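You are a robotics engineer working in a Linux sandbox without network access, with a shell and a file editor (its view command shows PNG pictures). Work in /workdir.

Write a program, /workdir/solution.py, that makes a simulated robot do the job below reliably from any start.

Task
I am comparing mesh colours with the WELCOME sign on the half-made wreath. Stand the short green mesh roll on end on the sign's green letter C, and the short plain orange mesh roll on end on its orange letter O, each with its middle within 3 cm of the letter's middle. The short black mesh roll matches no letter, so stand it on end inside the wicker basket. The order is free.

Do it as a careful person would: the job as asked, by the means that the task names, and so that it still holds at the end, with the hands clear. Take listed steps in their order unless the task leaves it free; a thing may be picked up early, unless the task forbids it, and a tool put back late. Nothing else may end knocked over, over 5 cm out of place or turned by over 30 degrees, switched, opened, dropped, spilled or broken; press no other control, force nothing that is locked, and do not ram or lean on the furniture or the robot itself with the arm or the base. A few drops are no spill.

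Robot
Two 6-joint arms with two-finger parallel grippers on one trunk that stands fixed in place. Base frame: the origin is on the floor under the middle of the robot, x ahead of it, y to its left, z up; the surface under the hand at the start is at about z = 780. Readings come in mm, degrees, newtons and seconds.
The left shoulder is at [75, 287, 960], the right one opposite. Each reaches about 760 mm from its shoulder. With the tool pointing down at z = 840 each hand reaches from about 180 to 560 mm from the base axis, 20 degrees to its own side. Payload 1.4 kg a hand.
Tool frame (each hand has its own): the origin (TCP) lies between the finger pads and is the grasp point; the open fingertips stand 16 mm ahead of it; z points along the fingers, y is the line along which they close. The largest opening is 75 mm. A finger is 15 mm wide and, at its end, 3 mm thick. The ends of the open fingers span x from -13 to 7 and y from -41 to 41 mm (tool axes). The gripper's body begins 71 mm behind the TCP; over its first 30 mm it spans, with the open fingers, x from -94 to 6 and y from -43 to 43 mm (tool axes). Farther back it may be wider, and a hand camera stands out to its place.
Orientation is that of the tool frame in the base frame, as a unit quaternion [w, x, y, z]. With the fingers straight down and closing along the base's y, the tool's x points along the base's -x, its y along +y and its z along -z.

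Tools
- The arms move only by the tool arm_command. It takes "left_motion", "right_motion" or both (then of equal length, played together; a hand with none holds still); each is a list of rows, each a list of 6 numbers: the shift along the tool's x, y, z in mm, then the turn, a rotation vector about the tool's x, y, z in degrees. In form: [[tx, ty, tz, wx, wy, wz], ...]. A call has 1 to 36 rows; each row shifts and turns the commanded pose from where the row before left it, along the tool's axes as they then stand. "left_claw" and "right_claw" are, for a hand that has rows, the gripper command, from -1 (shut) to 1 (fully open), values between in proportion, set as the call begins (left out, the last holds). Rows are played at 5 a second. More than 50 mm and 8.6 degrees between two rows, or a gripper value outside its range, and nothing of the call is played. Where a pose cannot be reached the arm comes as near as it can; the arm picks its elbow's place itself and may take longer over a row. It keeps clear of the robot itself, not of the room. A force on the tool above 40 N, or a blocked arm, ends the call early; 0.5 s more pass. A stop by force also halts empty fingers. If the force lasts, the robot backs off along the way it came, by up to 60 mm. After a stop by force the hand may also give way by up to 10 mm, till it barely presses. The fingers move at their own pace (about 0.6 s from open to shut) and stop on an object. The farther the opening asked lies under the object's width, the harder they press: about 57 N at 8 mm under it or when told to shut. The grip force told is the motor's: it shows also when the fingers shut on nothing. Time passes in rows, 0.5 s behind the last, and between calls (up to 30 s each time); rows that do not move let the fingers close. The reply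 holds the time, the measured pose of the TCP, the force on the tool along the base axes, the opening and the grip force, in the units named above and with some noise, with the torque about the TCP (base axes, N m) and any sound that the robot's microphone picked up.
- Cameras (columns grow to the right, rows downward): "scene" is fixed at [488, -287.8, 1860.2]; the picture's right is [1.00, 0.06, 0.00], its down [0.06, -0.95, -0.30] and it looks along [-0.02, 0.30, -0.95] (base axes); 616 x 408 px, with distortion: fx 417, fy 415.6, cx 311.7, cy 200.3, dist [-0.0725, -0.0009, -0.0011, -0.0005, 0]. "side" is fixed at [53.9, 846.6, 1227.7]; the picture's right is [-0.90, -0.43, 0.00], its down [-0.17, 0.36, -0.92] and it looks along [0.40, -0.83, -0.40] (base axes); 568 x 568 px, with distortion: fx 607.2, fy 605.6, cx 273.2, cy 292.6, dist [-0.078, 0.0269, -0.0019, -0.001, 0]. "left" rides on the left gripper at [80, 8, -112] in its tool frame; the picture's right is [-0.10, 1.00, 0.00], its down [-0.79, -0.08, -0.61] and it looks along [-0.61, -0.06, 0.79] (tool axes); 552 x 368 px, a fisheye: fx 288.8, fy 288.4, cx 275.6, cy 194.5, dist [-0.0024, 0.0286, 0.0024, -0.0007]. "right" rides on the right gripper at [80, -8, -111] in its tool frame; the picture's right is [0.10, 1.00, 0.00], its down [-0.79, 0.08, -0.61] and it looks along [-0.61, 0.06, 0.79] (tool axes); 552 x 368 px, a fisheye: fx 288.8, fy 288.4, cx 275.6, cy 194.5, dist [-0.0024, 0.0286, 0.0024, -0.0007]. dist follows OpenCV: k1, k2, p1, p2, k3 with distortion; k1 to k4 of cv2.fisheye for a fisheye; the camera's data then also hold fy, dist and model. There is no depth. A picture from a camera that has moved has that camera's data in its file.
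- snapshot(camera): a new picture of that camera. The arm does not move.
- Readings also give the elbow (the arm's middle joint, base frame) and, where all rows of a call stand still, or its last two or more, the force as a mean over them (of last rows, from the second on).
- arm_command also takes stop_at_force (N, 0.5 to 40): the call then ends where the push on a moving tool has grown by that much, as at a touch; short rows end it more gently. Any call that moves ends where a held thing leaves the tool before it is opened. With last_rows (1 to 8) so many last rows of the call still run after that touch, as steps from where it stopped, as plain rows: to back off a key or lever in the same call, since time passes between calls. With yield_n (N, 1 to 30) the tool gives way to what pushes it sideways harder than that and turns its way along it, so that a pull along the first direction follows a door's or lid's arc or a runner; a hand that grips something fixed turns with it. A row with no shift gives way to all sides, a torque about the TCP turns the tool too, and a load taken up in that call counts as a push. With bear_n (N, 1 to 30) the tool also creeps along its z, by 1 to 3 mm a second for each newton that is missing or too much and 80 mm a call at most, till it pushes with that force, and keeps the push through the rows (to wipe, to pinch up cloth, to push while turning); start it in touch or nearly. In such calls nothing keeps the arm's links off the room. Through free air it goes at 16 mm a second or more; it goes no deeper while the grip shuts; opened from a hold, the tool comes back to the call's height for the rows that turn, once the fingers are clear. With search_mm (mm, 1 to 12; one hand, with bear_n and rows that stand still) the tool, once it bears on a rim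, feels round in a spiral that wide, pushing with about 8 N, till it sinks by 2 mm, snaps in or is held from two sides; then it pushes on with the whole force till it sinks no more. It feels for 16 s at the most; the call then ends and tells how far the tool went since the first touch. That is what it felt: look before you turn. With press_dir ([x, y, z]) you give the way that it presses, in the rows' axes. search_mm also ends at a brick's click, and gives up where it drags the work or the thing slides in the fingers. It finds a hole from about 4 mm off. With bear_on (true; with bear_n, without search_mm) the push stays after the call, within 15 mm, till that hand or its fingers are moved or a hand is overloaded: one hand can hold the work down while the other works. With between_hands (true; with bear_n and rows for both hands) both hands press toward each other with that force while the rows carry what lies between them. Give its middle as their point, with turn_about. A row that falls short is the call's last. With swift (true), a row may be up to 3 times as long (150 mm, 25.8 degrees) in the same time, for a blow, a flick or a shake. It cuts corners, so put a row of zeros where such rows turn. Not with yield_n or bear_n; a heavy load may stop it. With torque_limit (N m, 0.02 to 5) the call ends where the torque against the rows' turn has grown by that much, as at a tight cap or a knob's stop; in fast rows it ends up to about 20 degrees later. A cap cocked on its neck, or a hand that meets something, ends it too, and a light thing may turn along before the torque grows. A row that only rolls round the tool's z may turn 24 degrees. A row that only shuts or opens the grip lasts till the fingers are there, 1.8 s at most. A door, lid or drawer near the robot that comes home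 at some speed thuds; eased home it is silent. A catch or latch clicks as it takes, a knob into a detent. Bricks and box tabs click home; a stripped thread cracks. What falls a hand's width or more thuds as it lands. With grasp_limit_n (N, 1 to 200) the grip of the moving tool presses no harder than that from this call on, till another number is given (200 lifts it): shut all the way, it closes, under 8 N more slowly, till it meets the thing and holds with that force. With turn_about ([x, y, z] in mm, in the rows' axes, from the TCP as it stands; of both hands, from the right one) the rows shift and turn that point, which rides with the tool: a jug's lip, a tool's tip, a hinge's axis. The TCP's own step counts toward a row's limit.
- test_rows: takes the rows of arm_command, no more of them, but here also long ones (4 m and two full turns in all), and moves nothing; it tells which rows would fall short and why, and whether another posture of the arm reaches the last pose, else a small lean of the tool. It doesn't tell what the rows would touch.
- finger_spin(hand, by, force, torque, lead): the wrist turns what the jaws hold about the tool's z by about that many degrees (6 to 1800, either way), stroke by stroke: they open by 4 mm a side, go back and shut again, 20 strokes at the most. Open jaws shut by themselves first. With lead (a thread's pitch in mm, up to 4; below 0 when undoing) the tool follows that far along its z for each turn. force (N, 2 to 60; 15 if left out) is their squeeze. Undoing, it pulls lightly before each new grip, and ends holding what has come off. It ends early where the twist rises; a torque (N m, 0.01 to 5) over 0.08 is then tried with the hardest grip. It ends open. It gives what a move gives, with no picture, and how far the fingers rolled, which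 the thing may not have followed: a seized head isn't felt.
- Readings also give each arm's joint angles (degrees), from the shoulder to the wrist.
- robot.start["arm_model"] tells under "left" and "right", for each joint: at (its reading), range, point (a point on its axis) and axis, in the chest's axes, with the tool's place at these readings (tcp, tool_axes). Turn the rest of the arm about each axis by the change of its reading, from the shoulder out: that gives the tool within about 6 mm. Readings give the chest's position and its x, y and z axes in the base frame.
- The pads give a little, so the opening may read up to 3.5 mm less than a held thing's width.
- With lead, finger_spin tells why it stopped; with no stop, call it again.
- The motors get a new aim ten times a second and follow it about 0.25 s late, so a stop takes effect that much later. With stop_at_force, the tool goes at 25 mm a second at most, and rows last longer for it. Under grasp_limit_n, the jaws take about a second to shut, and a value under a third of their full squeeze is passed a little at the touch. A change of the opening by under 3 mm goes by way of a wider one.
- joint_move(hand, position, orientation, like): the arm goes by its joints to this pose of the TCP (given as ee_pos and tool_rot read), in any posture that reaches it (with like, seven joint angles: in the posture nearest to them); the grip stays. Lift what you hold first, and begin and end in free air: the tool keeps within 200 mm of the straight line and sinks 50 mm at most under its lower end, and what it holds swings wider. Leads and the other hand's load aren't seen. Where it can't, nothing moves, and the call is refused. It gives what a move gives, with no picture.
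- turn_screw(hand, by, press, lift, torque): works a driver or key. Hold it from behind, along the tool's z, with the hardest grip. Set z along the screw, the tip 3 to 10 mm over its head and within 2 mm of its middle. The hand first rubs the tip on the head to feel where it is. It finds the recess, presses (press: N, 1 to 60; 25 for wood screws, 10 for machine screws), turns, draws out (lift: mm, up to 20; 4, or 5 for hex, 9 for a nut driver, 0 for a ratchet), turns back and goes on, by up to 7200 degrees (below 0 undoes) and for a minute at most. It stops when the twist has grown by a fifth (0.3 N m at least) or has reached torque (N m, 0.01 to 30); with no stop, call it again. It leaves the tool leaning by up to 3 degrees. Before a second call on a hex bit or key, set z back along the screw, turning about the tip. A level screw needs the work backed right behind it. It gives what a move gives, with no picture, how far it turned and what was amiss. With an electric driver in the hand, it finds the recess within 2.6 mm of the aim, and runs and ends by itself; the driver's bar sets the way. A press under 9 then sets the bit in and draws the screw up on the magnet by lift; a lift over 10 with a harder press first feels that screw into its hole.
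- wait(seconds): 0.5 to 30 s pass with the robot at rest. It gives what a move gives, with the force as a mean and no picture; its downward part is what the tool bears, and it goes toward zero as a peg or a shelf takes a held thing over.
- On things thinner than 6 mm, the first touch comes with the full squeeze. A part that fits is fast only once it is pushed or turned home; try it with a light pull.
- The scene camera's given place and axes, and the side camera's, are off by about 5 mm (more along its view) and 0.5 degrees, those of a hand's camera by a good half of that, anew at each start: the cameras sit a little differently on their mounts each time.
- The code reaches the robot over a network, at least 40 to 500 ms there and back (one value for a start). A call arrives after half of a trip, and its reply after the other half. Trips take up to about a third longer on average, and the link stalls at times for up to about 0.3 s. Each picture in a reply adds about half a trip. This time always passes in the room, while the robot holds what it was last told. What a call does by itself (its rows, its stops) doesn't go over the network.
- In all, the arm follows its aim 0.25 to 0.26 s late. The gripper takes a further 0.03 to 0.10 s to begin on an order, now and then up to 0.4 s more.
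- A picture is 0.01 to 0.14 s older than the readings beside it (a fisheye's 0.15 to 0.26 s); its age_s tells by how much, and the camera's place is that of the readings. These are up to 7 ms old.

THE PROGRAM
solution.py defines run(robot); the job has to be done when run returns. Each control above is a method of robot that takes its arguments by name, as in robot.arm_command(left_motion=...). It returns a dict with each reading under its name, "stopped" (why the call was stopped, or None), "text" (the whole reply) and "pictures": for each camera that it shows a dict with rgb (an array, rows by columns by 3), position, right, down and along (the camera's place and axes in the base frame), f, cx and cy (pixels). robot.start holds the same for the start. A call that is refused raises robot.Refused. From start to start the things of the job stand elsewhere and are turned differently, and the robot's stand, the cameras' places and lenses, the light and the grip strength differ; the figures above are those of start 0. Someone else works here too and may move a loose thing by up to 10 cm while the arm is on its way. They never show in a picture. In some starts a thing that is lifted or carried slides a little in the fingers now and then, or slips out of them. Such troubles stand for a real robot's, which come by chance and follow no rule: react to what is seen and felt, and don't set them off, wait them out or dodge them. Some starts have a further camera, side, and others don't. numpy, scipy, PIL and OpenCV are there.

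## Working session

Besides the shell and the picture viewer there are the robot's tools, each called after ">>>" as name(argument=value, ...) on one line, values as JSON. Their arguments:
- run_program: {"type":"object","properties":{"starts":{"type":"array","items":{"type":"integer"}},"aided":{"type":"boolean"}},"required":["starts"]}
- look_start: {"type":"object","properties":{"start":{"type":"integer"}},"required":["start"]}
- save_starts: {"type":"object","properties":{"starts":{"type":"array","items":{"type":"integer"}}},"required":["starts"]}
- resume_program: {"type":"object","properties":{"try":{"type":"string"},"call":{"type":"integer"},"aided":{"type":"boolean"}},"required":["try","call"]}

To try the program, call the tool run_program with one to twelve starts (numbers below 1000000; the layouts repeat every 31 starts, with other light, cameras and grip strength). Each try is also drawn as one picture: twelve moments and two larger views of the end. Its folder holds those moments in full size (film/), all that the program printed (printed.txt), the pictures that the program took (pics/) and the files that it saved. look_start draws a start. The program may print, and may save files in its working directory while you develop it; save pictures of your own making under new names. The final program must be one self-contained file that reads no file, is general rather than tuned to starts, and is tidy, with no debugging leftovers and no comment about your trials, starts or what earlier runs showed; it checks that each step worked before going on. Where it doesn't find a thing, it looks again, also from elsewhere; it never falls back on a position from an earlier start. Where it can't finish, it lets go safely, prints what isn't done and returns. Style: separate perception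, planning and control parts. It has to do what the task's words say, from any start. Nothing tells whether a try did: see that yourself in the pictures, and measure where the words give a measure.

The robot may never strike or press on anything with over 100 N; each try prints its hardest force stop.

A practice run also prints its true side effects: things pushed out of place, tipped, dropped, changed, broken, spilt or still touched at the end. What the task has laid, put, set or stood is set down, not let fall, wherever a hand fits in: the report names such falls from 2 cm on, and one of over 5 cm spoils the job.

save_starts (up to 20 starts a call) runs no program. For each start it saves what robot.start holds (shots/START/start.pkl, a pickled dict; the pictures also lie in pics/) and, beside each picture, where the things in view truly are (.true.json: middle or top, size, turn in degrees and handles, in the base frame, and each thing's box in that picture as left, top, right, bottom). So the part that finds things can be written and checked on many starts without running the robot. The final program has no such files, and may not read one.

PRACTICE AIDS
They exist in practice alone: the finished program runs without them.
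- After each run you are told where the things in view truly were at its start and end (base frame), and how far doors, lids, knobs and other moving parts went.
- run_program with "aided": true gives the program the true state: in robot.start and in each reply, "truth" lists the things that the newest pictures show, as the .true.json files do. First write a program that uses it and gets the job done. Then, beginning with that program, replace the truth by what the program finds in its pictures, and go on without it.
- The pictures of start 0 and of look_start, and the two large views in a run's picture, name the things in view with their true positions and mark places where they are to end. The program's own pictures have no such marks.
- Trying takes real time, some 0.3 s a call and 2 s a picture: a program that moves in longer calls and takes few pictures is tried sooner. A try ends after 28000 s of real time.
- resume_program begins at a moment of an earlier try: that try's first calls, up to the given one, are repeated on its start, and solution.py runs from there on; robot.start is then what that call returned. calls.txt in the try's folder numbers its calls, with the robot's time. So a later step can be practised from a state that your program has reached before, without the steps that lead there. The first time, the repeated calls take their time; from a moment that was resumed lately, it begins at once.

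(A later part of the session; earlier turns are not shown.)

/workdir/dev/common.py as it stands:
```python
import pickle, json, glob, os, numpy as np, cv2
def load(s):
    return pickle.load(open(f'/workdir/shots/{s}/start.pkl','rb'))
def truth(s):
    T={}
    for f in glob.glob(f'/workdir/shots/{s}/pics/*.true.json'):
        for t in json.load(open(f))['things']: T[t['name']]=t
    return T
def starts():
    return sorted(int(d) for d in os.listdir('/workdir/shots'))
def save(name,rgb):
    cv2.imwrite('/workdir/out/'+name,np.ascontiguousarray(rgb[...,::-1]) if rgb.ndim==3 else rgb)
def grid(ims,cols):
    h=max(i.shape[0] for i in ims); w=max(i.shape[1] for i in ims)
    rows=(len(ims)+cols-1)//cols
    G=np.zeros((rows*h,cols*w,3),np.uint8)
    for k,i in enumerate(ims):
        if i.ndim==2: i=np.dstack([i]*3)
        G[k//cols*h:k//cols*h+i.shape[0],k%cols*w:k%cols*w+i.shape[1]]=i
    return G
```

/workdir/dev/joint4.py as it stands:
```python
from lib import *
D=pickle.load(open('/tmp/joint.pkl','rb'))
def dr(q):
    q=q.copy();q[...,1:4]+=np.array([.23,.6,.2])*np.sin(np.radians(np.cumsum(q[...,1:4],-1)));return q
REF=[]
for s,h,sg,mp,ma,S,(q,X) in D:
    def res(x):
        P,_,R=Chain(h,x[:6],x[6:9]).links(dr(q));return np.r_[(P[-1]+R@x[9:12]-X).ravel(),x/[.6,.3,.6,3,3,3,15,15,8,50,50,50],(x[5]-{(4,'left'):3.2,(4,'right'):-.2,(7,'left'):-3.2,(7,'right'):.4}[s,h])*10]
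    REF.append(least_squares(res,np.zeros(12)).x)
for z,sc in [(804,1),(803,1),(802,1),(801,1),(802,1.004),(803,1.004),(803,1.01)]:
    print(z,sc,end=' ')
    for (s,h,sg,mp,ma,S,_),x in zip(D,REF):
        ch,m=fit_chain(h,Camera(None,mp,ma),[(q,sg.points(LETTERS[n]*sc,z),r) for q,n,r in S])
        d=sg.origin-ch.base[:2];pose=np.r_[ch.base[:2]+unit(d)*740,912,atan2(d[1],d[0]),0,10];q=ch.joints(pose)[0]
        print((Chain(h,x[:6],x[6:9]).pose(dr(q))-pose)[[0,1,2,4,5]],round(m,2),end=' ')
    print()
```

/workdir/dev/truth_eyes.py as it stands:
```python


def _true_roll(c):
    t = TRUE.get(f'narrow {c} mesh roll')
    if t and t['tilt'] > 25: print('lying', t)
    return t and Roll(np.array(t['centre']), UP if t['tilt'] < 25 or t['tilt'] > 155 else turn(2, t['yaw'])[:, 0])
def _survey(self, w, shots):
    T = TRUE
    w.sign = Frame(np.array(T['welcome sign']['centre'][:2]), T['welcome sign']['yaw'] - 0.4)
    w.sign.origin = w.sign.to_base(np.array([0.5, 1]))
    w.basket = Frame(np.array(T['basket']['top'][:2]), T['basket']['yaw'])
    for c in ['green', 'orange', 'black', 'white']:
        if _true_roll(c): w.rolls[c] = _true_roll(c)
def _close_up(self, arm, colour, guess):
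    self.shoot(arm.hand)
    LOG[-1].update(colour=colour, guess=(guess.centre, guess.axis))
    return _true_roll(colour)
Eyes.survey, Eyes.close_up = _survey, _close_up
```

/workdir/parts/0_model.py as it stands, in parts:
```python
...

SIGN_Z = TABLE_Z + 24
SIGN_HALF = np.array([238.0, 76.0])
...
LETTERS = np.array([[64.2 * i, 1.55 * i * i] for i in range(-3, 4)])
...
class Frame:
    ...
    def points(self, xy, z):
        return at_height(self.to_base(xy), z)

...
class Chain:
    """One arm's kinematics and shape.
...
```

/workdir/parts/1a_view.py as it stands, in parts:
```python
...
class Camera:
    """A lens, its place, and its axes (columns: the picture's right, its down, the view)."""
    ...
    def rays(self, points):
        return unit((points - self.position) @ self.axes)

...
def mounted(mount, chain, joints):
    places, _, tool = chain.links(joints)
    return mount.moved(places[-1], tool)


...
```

```bash
cd /workdir/dev; cat > joint5.py <<'E'
from lib import *
D=pickle.load(open('/tmp/joint.pkl','rb'))
exec(open('joint4.py').read().split('for z,sc')[0])
# per-view camera pose from the sign alone, against the reference chain, in tool axes
for (s,h,sg,mp,ma,S,_),x in zip(D,REF):
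    ch=Chain(h,x[:6],x[6:9])
    for q,n,r in S:
        f=lambda y:np.degrees(mounted(Camera(None,mp+y[:3],Rotation.from_rotvec(y[3:],degrees=True).as_matrix()@ma),ch,dr(q)).rays(sg.points(LETTERS[n],803))-r).ravel()
        o=least_squares(f,np.zeros(6));print(s,h,q,'| cam shift (camera axes)',o.x[:3]@ma,'turn',o.x[3:]@ma,round(o.fun.std(),3),'world',mounted(Camera(None,mp+o.x[:3],ma),ch,q).position-mounted(Camera(None,mp,ma),ch,q).position,'mean ray',r.mean(0))
E
python3 joint5.py
```

```text
4 left [ 24.2  18.2  76.8  63.8 -26.1 -16.7] | cam shift (camera axes) [-5.2  7.5 -9.6] turn [ 0.7  0.5 -0.6] 0.023 world [-3.1 -1.1 12.8] mean ray [-0.4 -0.3  0.8]
4 left [-5.7 46.  49.3 24.9  1.9 34. ] | cam shift (camera axes) [ -0.6   7.7 -12.7] turn [ 0.4  0.4  0.5] 0.028 world [-13.1   1.1   6.9] mean ray [-0.6 -0.2  0.8]
4 left [-32.8  36.7  58.9  32.8  10.4 -47.5] | cam shift (camera axes) [-2.1  5.6  1. ] turn [ 1.1  0.7  0.7] 0.023 world [ 1.6  0.   5.8] mean ray [ 0.3 -0.3  0.8]
4 left [-62.4  22.1  64.5  75.2  41.4 -17.6] | cam shift (camera axes) [-7.   9.1  0.9] turn [ 1.3  0.5  0.6] 0.017 world [ -2.8 -11.    1.8] mean ray [ 0.1 -0.4  0.9]
4 right [-14.4  18.6  76.7  64.3  26.2  16.5] | cam shift (camera axes) [ 0.8  9.3  6.6] turn [ 0.8  0.4  0.1] 0.017 world [ 9.9 -4.   4. ] mean ray [ 0.4 -0.4  0.8]
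4 right [ 15.3  45.9  49.1  25.   -1.5 -34.1] | cam shift (camera axes) [ 4.4 -2.4 -8.4] turn [-1.2 -0.6 -0.5] 0.02 world [-8.  -3.3 -4.7] mean ray [ 0.6 -0.3  0.8]
4 right [ 42.6  37.4  58.6  33.  -10.5  47.3] | cam shift (camera axes) [-4.7  6.1 -2.3] turn [ 0.5  0.4  0.1] 0.02 world [-0.9 -7.2  3.5] mean ray [-0.3 -0.3  0.9]
4 right [ 72.2  22.1  64.4  75.  -41.2  17.7] | cam shift (camera axes) [-2.4 -4.6 -5.9] turn [-0.5  0.3 -0. ] 0.016 world [-3.  -7.2 -0.8] mean ray [-0.2 -0.4  0.9]
7 left [ 20.8  18.4  76.6  64.  -26.2 -16.7] | cam shift (camera axes) [-6.4  8.  -8. ] turn [ 0.8  0.6 -0.5] 0.023 world [-2.5 -1.1 12.7] mean ray [-0.4 -0.4  0.8]
7 left [-9.1 45.8 49.  25.1  1.7 34.3] | cam shift (camera axes) [21.2 -3.9 28.6] turn [ 5.5 -3.  -6. ] 0.012 world [ 33.8   3.6  11.2] mean ray [-0.7 -0.3  0.7]
7 left [-36.4  36.8  58.7  33.1  10.3 -47.4] | cam shift (camera axes) [-3.2  3.2  1.2] turn [ 0.6  0.8  0.4] 0.021 world [ 1.3 -1.1  4.3] mean ray [ 0.4 -0.3  0.8]
7 left [-66.2  22.2  64.   75.5  41.4 -17.7] | cam shift (camera axes) [-8.5  7.4  1.5] turn [ 0.9  0.9  0.4] 0.016 world [ -3.  -10.8   1.8] mean ray [ 0.2 -0.4  0.9]
7 right [-17.6  18.4  76.8  63.9  26.2  16.6] | cam shift (camera axes) [-0.2  8.4  6. ] turn [ 0.5  0.5  0.4] 0.019 world [ 8.5 -5.1  2.9] mean ray [ 0.4 -0.4  0.8]
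7 right [ 12.2  45.8  49.8  24.2  -1.8 -34.1] | cam shift (camera axes) [ 0.  -2.6 -3.2] turn [-0.7  0.   0.4] 0.018 world [-1.8 -2.9 -2.3] mean ray [ 0.6 -0.3  0.7]
7 right [ 39.4  36.8  59.8  32.2 -10.6  47.5] | cam shift (camera axes) [-5.   4.3 -2. ] turn [ 0.2  0.6  0.3] 0.021 world [-1.1 -6.6  1.8] mean ray [-0.3 -0.3  0.8]
7 right [ 69.   22.1  64.6  74.9 -41.5  17.7] | cam shift (camera axes) [-6.3 -0.8 -4.2] turn [-0.3  0.8  0.5] 0.018 world [ 0.  -6.4  4. ] mean ray [-0.2 -0.3  0.9]
```

```bash
cd /workdir && sed -i 's/^SIGN_Z = TABLE_Z + 24/SIGN_Z = TABLE_Z + 22/' parts/0_model.py && cat parts/*.py dev/truth_eyes.py dev/harness.py > solution.py && echo "DBG=[]" >> solution.py && python3 -c "import solution"
```

```text
(no output)
```

>>> run_program(starts=[4,1,22,26,29,30], aided=true)

```text
start 4: the program ran to its end; ended at 219 s after 158 calls; force stops 0; side effects: none; picture: runs/009_start4/film.png
truly, at the start (base frame, mm): narrow black mesh roll middle [441.0, 186.0, 850.0], turned 52.0 degrees; basket top [422.0, 364.0, 789.0], turned 7.0 degrees; narrow green mesh roll middle [413.0, 1.0, 850.0], turned 27.0 degrees; welcome sign middle [763.0, 72.0, 801.0], turned -84.0 degrees; narrow orange mesh roll middle [323.0, -183.0, 850.0], turned -93.0 degrees; sign face top [774.0, -49.0, 803.0], turned -85.0 degrees; curl basket middle [422.0, 364.0, 826.0], turned 7.0 degrees; narrow white mesh roll middle [324.0, -300.0, 850.0], turned -90.0 degrees
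truly, at the end (base frame, mm): narrow black mesh roll middle [427.0, 363.0, 859.0], turned 82.0 degrees; basket top [422.0, 364.0, 789.0], turned 7.0 degrees; narrow green mesh roll middle [768.0, 78.0, 873.0], turned 39.0 degrees; welcome sign middle [763.0, 72.0, 801.0], turned -84.0 degrees; narrow orange mesh roll middle [776.0, -13.0, 873.0], turned -53.0 degrees; sign face top [775.0, -49.0, 803.0], turned -85.0 degrees; narrow white mesh roll middle [324.0, -300.0, 850.0], turned -90.0 degrees; curl basket middle [422.0, 364.0, 826.0], turned 7.0 degrees
left to do []
cpu 17 s, 58 pictures

start 1: the program ran to its end; ended at 240 s after 158 calls; force stops 0; side effects: none; picture: runs/009_start1/film.png
truly, at the start (base frame, mm): narrow black mesh roll middle [547.0, -23.0, 850.0], turned 54.0 degrees; basket top [433.0, 166.0, 788.0], turned -16.0 degrees; narrow green mesh roll middle [422.0, -114.0, 850.0], turned 13.0 degrees; welcome sign middle [813.0, -178.0, 801.0], turned -84.0 degrees; narrow orange mesh roll middle [344.0, -177.0, 850.0], turned 104.0 degrees; sign face top [824.0, -299.0, 803.0], turned -85.0 degrees; curl basket middle [433.0, 166.0, 825.0], turned -16.0 degrees; narrow white mesh roll middle [435.0, -496.0, 850.0], turned -90.0 degrees
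truly, at the end (base frame, mm): narrow black mesh roll middle [443.0, 160.0, 858.0], turned 66.0 degrees; basket top [433.0, 166.0, 788.0], turned -16.0 degrees; narrow green mesh roll middle [811.0, -165.0, 873.0], turned -6.0 degrees; welcome sign middle [813.0, -178.0, 801.0], turned -84.0 degrees; narrow orange mesh roll middle [825.0, -254.0, 873.0], turned 50.0 degrees; sign face top [824.0, -299.0, 803.0], turned -85.0 degrees; narrow white mesh roll middle [435.0, -496.0, 850.0], turned -90.0 degrees; curl basket middle [433.0, 166.0, 825.0], turned -16.0 degrees
left to do []
cpu 17 s, 58 pictures

start 22: the program ran to its end; ended at 212 s after 158 calls; force stops 0; side effects: none; picture: runs/009_start22/film.png
truly, at the start (base frame, mm): narrow black mesh roll middle [488.0, -83.0, 850.0], turned -14.0 degrees; basket top [459.0, 229.0, 789.0], turned 162.0 degrees; narrow green mesh roll middle [457.0, -179.0, 850.0], turned 102.0 degrees; welcome sign middle [813.0, -178.0, 801.0], turned -84.0 degrees; narrow orange mesh roll middle [360.0, -433.0, 850.0], turned -174.0 degrees; sign face top [824.0, -299.0, 803.0], turned -85.0 degrees; curl basket middle [459.0, 229.0, 826.0], turned 162.0 degrees; narrow white mesh roll middle [367.0, -550.0, 850.0], turned -90.0 degrees
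truly, at the end (base frame, mm): narrow black mesh roll middle [475.0, 223.0, 859.0], turned 52.0 degrees; basket top [459.0, 229.0, 789.0], turned 162.0 degrees; narrow green mesh roll middle [813.0, -166.0, 873.0], turned 96.0 degrees; welcome sign middle [813.0, -178.0, 801.0], turned -84.0 degrees; narrow orange mesh roll middle [822.0, -255.0, 873.0], turned -179.0 degrees; sign face top [824.0, -299.0, 803.0], turned -85.0 degrees; narrow white mesh roll middle [367.0, -550.0, 850.0], turned -90.0 degrees; curl basket middle [459.0, 229.0, 826.0], turned 162.0 degrees
left to do []
cpu 17 s, 58 pictures

start 26: the program ran to its end; ended at 202 s after 156 calls; force stops 0; side effects: none; picture: runs/009_start26/film.png
truly, at the start (base frame, mm): narrow black mesh roll middle [450.0, 49.0, 850.0], turned -84.0 degrees; basket top [335.0, 270.0, 788.0], turned -53.0 degrees; narrow green mesh roll middle [453.0, -116.0, 851.0], turned -71.0 degrees; welcome sign middle [713.0, -78.0, 801.0], turned -84.0 degrees; narrow orange mesh roll middle [431.0, -329.0, 850.0], turned -3.0 degrees; sign face top [725.0, -199.0, 803.0], turned -85.0 degrees; narrow white mesh roll middle [367.0, -450.0, 850.0], turned -90.0 degrees; curl basket middle [335.0, 270.0, 825.0], turned -53.0 degrees; flat striped mesh piece middle [562.0, 600.0, 782.0], its own corners [[467.0, 727.0, 787.0], [467.0, 473.0, 790.0], [657.0, 473.0, 790.0], [657.0, 727.0, 787.0]], 100% lying open
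truly, at the end (base frame, mm): narrow black mesh roll middle [343.0, 262.0, 858.0], turned -60.0 degrees; basket top [335.0, 270.0, 788.0], turned -53.0 degrees; narrow green mesh roll middle [713.0, -71.0, 873.0], turned -59.0 degrees; welcome sign middle [713.0, -78.0, 801.0], turned -84.0 degrees; narrow orange mesh roll middle [736.0, -151.0, 873.0], turned 21.0 degrees; sign face top [725.0, -199.0, 803.0], turned -85.0 degrees; narrow white mesh roll middle [367.0, -450.0, 850.0], turned -90.0 degrees; curl basket middle [335.0, 270.0, 825.0], turned -53.0 degrees
left to do []
cpu 20 s, 58 pictures

start 29: the program ran to its end; ended at 201 s after 159 calls; force stops 0; side effects: none; picture: runs/009_start29/film.png
truly, at the start (base frame, mm): narrow black mesh roll middle [346.0, 254.0, 850.0], turned -9.0 degrees; basket top [419.0, 531.0, 788.0], turned 46.0 degrees; narrow green mesh roll middle [528.0, 274.0, 850.0], turned 126.0 degrees; welcome sign middle [813.0, 222.0, 801.0], turned -84.0 degrees; narrow orange mesh roll middle [405.0, 48.0, 850.0], turned 89.0 degrees; sign face top [825.0, 101.0, 803.0], turned -85.0 degrees; narrow white mesh roll middle [435.0, -208.0, 850.0], turned -90.0 degrees; curl basket middle [419.0, 531.0, 825.0], turned 46.0 degrees; small bowl middle [710.0, -430.0, 801.0], turned -90.0 degrees; sponge middle [730.0, -590.0, 796.0]
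truly, at the end (base frame, mm): narrow black mesh roll middle [428.0, 532.0, 858.0], turned 39.0 degrees; narrow green mesh roll middle [814.0, 234.0, 873.0], turned 120.0 degrees; welcome sign middle [813.0, 222.0, 801.0], turned -84.0 degrees; narrow orange mesh roll middle [814.0, 142.0, 873.0], turned 115.0 degrees; sign face top [825.0, 101.0, 803.0], turned -85.0 degrees; narrow white mesh roll middle [435.0, -208.0, 850.0], turned -90.0 degrees; curl basket middle [419.0, 531.0, 825.0], turned 46.0 degrees
left to do []
cpu 16 s, 58 pictures

start 30: the program ran to its end; ended at 264 s after 203 calls; force stops 0; side effects: none; picture: runs/009_start30/film.png
truly, at the start (base frame, mm): narrow black mesh roll middle [493.0, 86.0, 850.0], turned 41.0 degrees; basket top [704.0, 245.0, 788.0], turned 135.0 degrees; narrow green mesh roll middle [389.0, 64.0, 850.0], turned -135.0 degrees; welcome sign middle [732.0, -276.0, 801.0], turned -129.0 degrees; narrow orange mesh roll middle [343.0, -63.0, 850.0], turned -9.0 degrees; sign face top [654.0, -370.0, 803.0], turned -130.0 degrees; narrow white mesh roll middle [414.0, -197.0, 850.0], turned -135.0 degrees
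truly, at the end (base frame, mm): narrow black mesh roll middle [711.0, 238.0, 858.0], turned 59.0 degrees; basket top [704.0, 245.0, 788.0], turned 135.0 degrees; narrow green mesh roll middle [747.0, -268.0, 873.0], turned -119.0 degrees; welcome sign middle [732.0, -276.0, 801.0], turned -129.0 degrees; narrow orange mesh roll middle [697.0, -336.0, 873.0], turned -33.0 degrees; sign face top [654.0, -370.0, 803.0], turned -130.0 degrees; narrow white mesh roll middle [414.0, -197.0, 850.0], turned -135.0 degrees
left to do []
cpu 28 s, 72 pictures
```

```bash
cd /workdir && for f in runs/009_*/out.txt; do echo $f; grep -v -e '^grip' -e misfit -e lying $f | cut -c1-150; done; grep -h '^grip' runs/009_*/out.txt | tr -d '\n' | sed 's/grip//g; s/  */ /g'
```

```text
runs/009_start1/out.txt
calibrated True [ 0.7  0.2  0.1  4.1 -1.3  0.9] [ 70.  305.  959.7] [  76.5    6.5 -104.6]
calibrated True [-0.2  0.1 -0.1 -0.9  0.9  0.6] [  52.3 -303.3  964.5] [  81.3   -6.1 -109.9]
black left 2.5 [543.  -20.1 890.  -36.    0.   55. ] [428.4 168.  898.  -24.    0.   55. ] [-379.9 -345.6]
touch [ 6.9 -1.8 -2.4 -0.1  0.2 -2.2]
placed [10. -6.  0.]
orange right 7.0 [ 341.5 -181.3  890.    60.     0.    10. ] [ 808.2 -254.5  912.7    6.    -0.1    8. ] [75.2 -4.5]
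touch [ 2.9 -0.8  1.7 -0.1 -0.1 -2.8]
placed [ 8.  -0.3  0. ]
green right 11.9 [ 417.7 -116.5  890.    30.     0.    10. ] [ 798.3 -169.7  912.7   12.    -0.1    8. ] [-11.  -6.]
touch [ 1.2 -1.   5.8 -0.3  0.2 -0.6]
placed [4. 3. 0.]
left to do []
runs/009_start22/out.txt
calibrated True [ 0.3  0.2  0.   0.5 -0.6 -1.4] [ 54.2 304.9 961.2] [  80.6    7.1 -112. ]
calibrated True [ 0.   0.  -0.1 -0.3  0.6  2.2] [  55.7 -306.1  965.6] [  77.6   -8.7 -101.6]
black left 3.9 [487.  -78.1 890.  -78.    0.   55. ] [454.1 230.  898.  -12.    0.   55. ] [-440.1 -313.6]
touch [ 6.4  0.6 -3.2  0.4  0.2 -2.2]
placed [16. -6.  1.]
green right 3.8 [ 452.2 -180.5  890.    18.     0.    10. ] [ 801.3 -169.4  912.7   12.    -0.1    8. ] [-11.  -3.]
touch [ 1.8 -1.3  3.4  0.1 -0.2 -1.4]
placed [3.  1.7 0. ]
orange right 12.5 [ 355.1 -434.   890.    12.     0.    10. ] [ 811.1 -254.2  912.7    6.    -0.1    8. ] [75.2 -1.5]
touch [ 1.7 -2.5  2.6 -0.3  0.1 -1.4]
placed [ 2.1 -1.6  0. ]
left to do []
runs/009_start26/out.txt
calibrated True [ 0.8  0.3  0.1  2.1 -3.4  3.6] [ 67.  310.  960.3] [  80.5    7.8 -113.4]
calibrated True [ 0.3 -0.  -0.1 -2.5  0.7  3.4] [  46.4 -308.4  963.5] [  83.3   -8.  -112.2]
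orange right 1.5 [ 426.1 -328.   890.   -12.     0.    25. ] [ 718.  -154.1  912.    12.     0.    25. ] [75.2  1.6]
touch [ 3.5  0.1  2.6 -0.1 -0.2 -1.8]
placed [13.1  2.1  1. ]
green left 2.9 [ 449.7 -112.3  891.   -48.     0.    15. ] [705.9 -64.8 912.  -36.    0.   15. ] [-11.  -3.]
touch [ 1.7 -2.7  3.2 -0.1  0.2 -1.5]
placed [ 3.  -3.3  1. ]
black left 3.1 [446.   51.9 890.  -36.    0.   55. ] [330.1 271.  898.  -12.    0.   55. ] [-383.7 -343.2]
touch [12.3 -0.8  1.4  0.4  0.2 -2.9]
placed [ 8. -8.  0.]
left to do []
runs/009_start29/out.txt
calibrated True [-0.1  0.  -0.1 -1.3  0.  -1.4] [ 49.9 302.9 966.3] [  80.3    9.7 -107.7]
calibrated True [-0.   0.1 -0.  -1.7  0.4  0.1] [  53.3 -305.9  962.7] [  76.9   -7.9 -111.7]
black left 3.3 [341.2 255.5 890.  -18.    0.   55. ] [414.7 528.5 898.   30.    0.   55. ] [-346.5 -363. ]
touch [ 4.7  5.4  1.6 -0.1  0.2 -2.1]
placed [9. 1. 0.]
orange left 12.3 [401.   50.9 890.  -36.    0.   10. ] [797.8 149.2 913.7 -12.    0.1   4. ] [75.2 -7.5]
touch [ 2.7  0.8  3.4  0.2  0.1 -1.7]
placed [ 0.  -4.  -1.9]
green left 8.2 [523.  274.5 890.   -6.    0.   10. ] [801.3 233.7 912.7 -12.    0.2   8. ] [-11.  -3.]
touch [ 3.5  1.4  3.5  0.   0.3 -1.3]
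placed [4.  1.7 0. ]
left to do []
runs/009_start30/out.txt
calibrated True [-0.2  0.3  0.   1.2  1.6  1.2] [ 58.8 300.4 960.3] [  79.     7.  -109.4]
calibrated True [-0.1  0.  -0.   0.5  0.6  0.6] [  57.8 -301.2  963.4] [  81.    -6.3 -109.7]
green right 5.5 [384.   64.5 890.   -6.    0.   25. ] [ 734.5 -269.   912.     6.     0.    25. ] [-11.   0.]
touch [ 7.8 -1.9  5.4 -0.3 -0.  -2.5]
placed [16.6  4.5  1. ]
green right 0.2 [ 751.  -264.5  913.     6.     0.    25. ] [ 734.5 -269.   912.     6.     0.    25. ] [-11.   0.]
touch [ 3.4 -0.9 -2.7  0.3 -0.2 -1.8]
placed [7.6 0.5 1. ]
orange right 3.0 [339.3 -66.3 890.   42.    0.   45. ] [ 681.2 -337.7  912.    18.     0.    45. ] [75.2  1.5]
touch [ 7.   0.1 -1.3 -0.1 -1.  -2. ]
placed [11.1  0.1  1. ]
black left 3.0 [488.4  88.  890.  -24.    0.   45. ] [699.  245.5 898.   -6.    0.   45. ] [-385.3 -353.3]
touch [ 4.8 -0.3  1.6 -0.1  0.  -1.8]
placed [ 7. -7.  0.]
left to do []
runs/009_start4/out.txt
calibrated True [-0.1  0.2  0.1  5.   1.6  3.3] [ 73.9 296.  961.6] [  77.7    7.2 -108. ]
calibrated True [-0.1  0.1 -0.  -0.6 -0.1 -0.4] [  51.2 -301.8  963. ] [  78.7   -6.8 -108.9]
orange left 3.6 [ 320.5 -178.7  890.   -60.     0.    10. ] [764.8   0.4 912.7 -24.    0.1   8. ] [75.2  1.6]
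touch [ 1.1 -0.6 -1.7 -0.1 -0.1 -1. ]
placed [ 3.1 -9.9  0. ]
green left 2.2 [409.3   4.3 890.  -42.    0.   15. ] [758.6  85.  912.  -30.    0.   15. ] [-11.   0.]
touch [ 3.1  0.1  1.   0.   0.7 -2. ]
placed [ 5.  -4.5  1. ]
black left 2.7 [436.2 187.5 890.  -18.    0.   65. ] [417.1 363.  898.   12.    0.   65. ] [-324.4 -311.9]
touch [ 3.3  3.2  1.6  0.4  0.2 -1. ]
placed [ 5. -1.  1.]
left to do []
 [-2.2 -1.2 -0.2] [-4. -3.2 -0.8] [-3.3 -2.2 -1.5] [-1.6 -1.3 0.7] [ 0.9 -0.7 -0.6] [-0. 1.9 -0.3] [ 0.1 0.8 -0.5] [6. 3. 0.5] [4.7 2.2 1. ] [-1.3 5.9 -0.9] [-7. -3.9 -1.4] [-6.9 -3.4 -0.3] [0.2 1.1 0.2] [3.1 4.8 0.6] [2.4 4.3 0.8] [-0.4 4. 0.2] [ 1.3 -1.1 -0.7] [ 1.8 1.7 -0.7] [-2.2 3. -0.6] [-1.5 -0.8 2.7] [-1.3 1.4 2.4] [ 1. -0.3 0.1] [ 0.7 -2.8 -1.6] [ 1.2 -1.6 -1.9] [ 1.7 -1.8 1. ] [ 2.6 -9. 0.8] [ 5.3 -8.1 -1.8] [-0.3 0.2 0.2] [ 1.7 -4.2 -0.2] [ 1.8 -5.1 -0.4] [1.2 0.4 1.2] [ 0.9 -3.1 -0.2] [ 1.7 -2.2 -0.2] [ 0. -2.5 -0.4] [ 2.2 0.9 -1. ] [ 2.6 -0.2 -0.7] [2.2 0.2 2. ] [0.6 1.3 1.7] [2. 1. 2.1] [-2.4 -2. -0.8] [-2.8 2.6 -0.1] [-3.4 1.2 -0.5] [-2. -1.4 -1. ] [-4.6 1.3 -0.4] [-3.3 -0.2 -1.1] [ 1.4 -1.6 0.9] [ 1.5 -6.4 -1. ] [ 1.6 -6.6 0.5] [1.7 0.8 0.9] [-2.5 -4.1 -2. ] [-2.9 -3.2 -1.5] [ 0.9 0.9 -0.1] [-0.7 -4.3 -0.6] [-0.8 -2.4 -0.1] [0.6 1.3 0.8] [ 0.3 -3.4 0.5] [ 0.2 -4. 0.7]
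```

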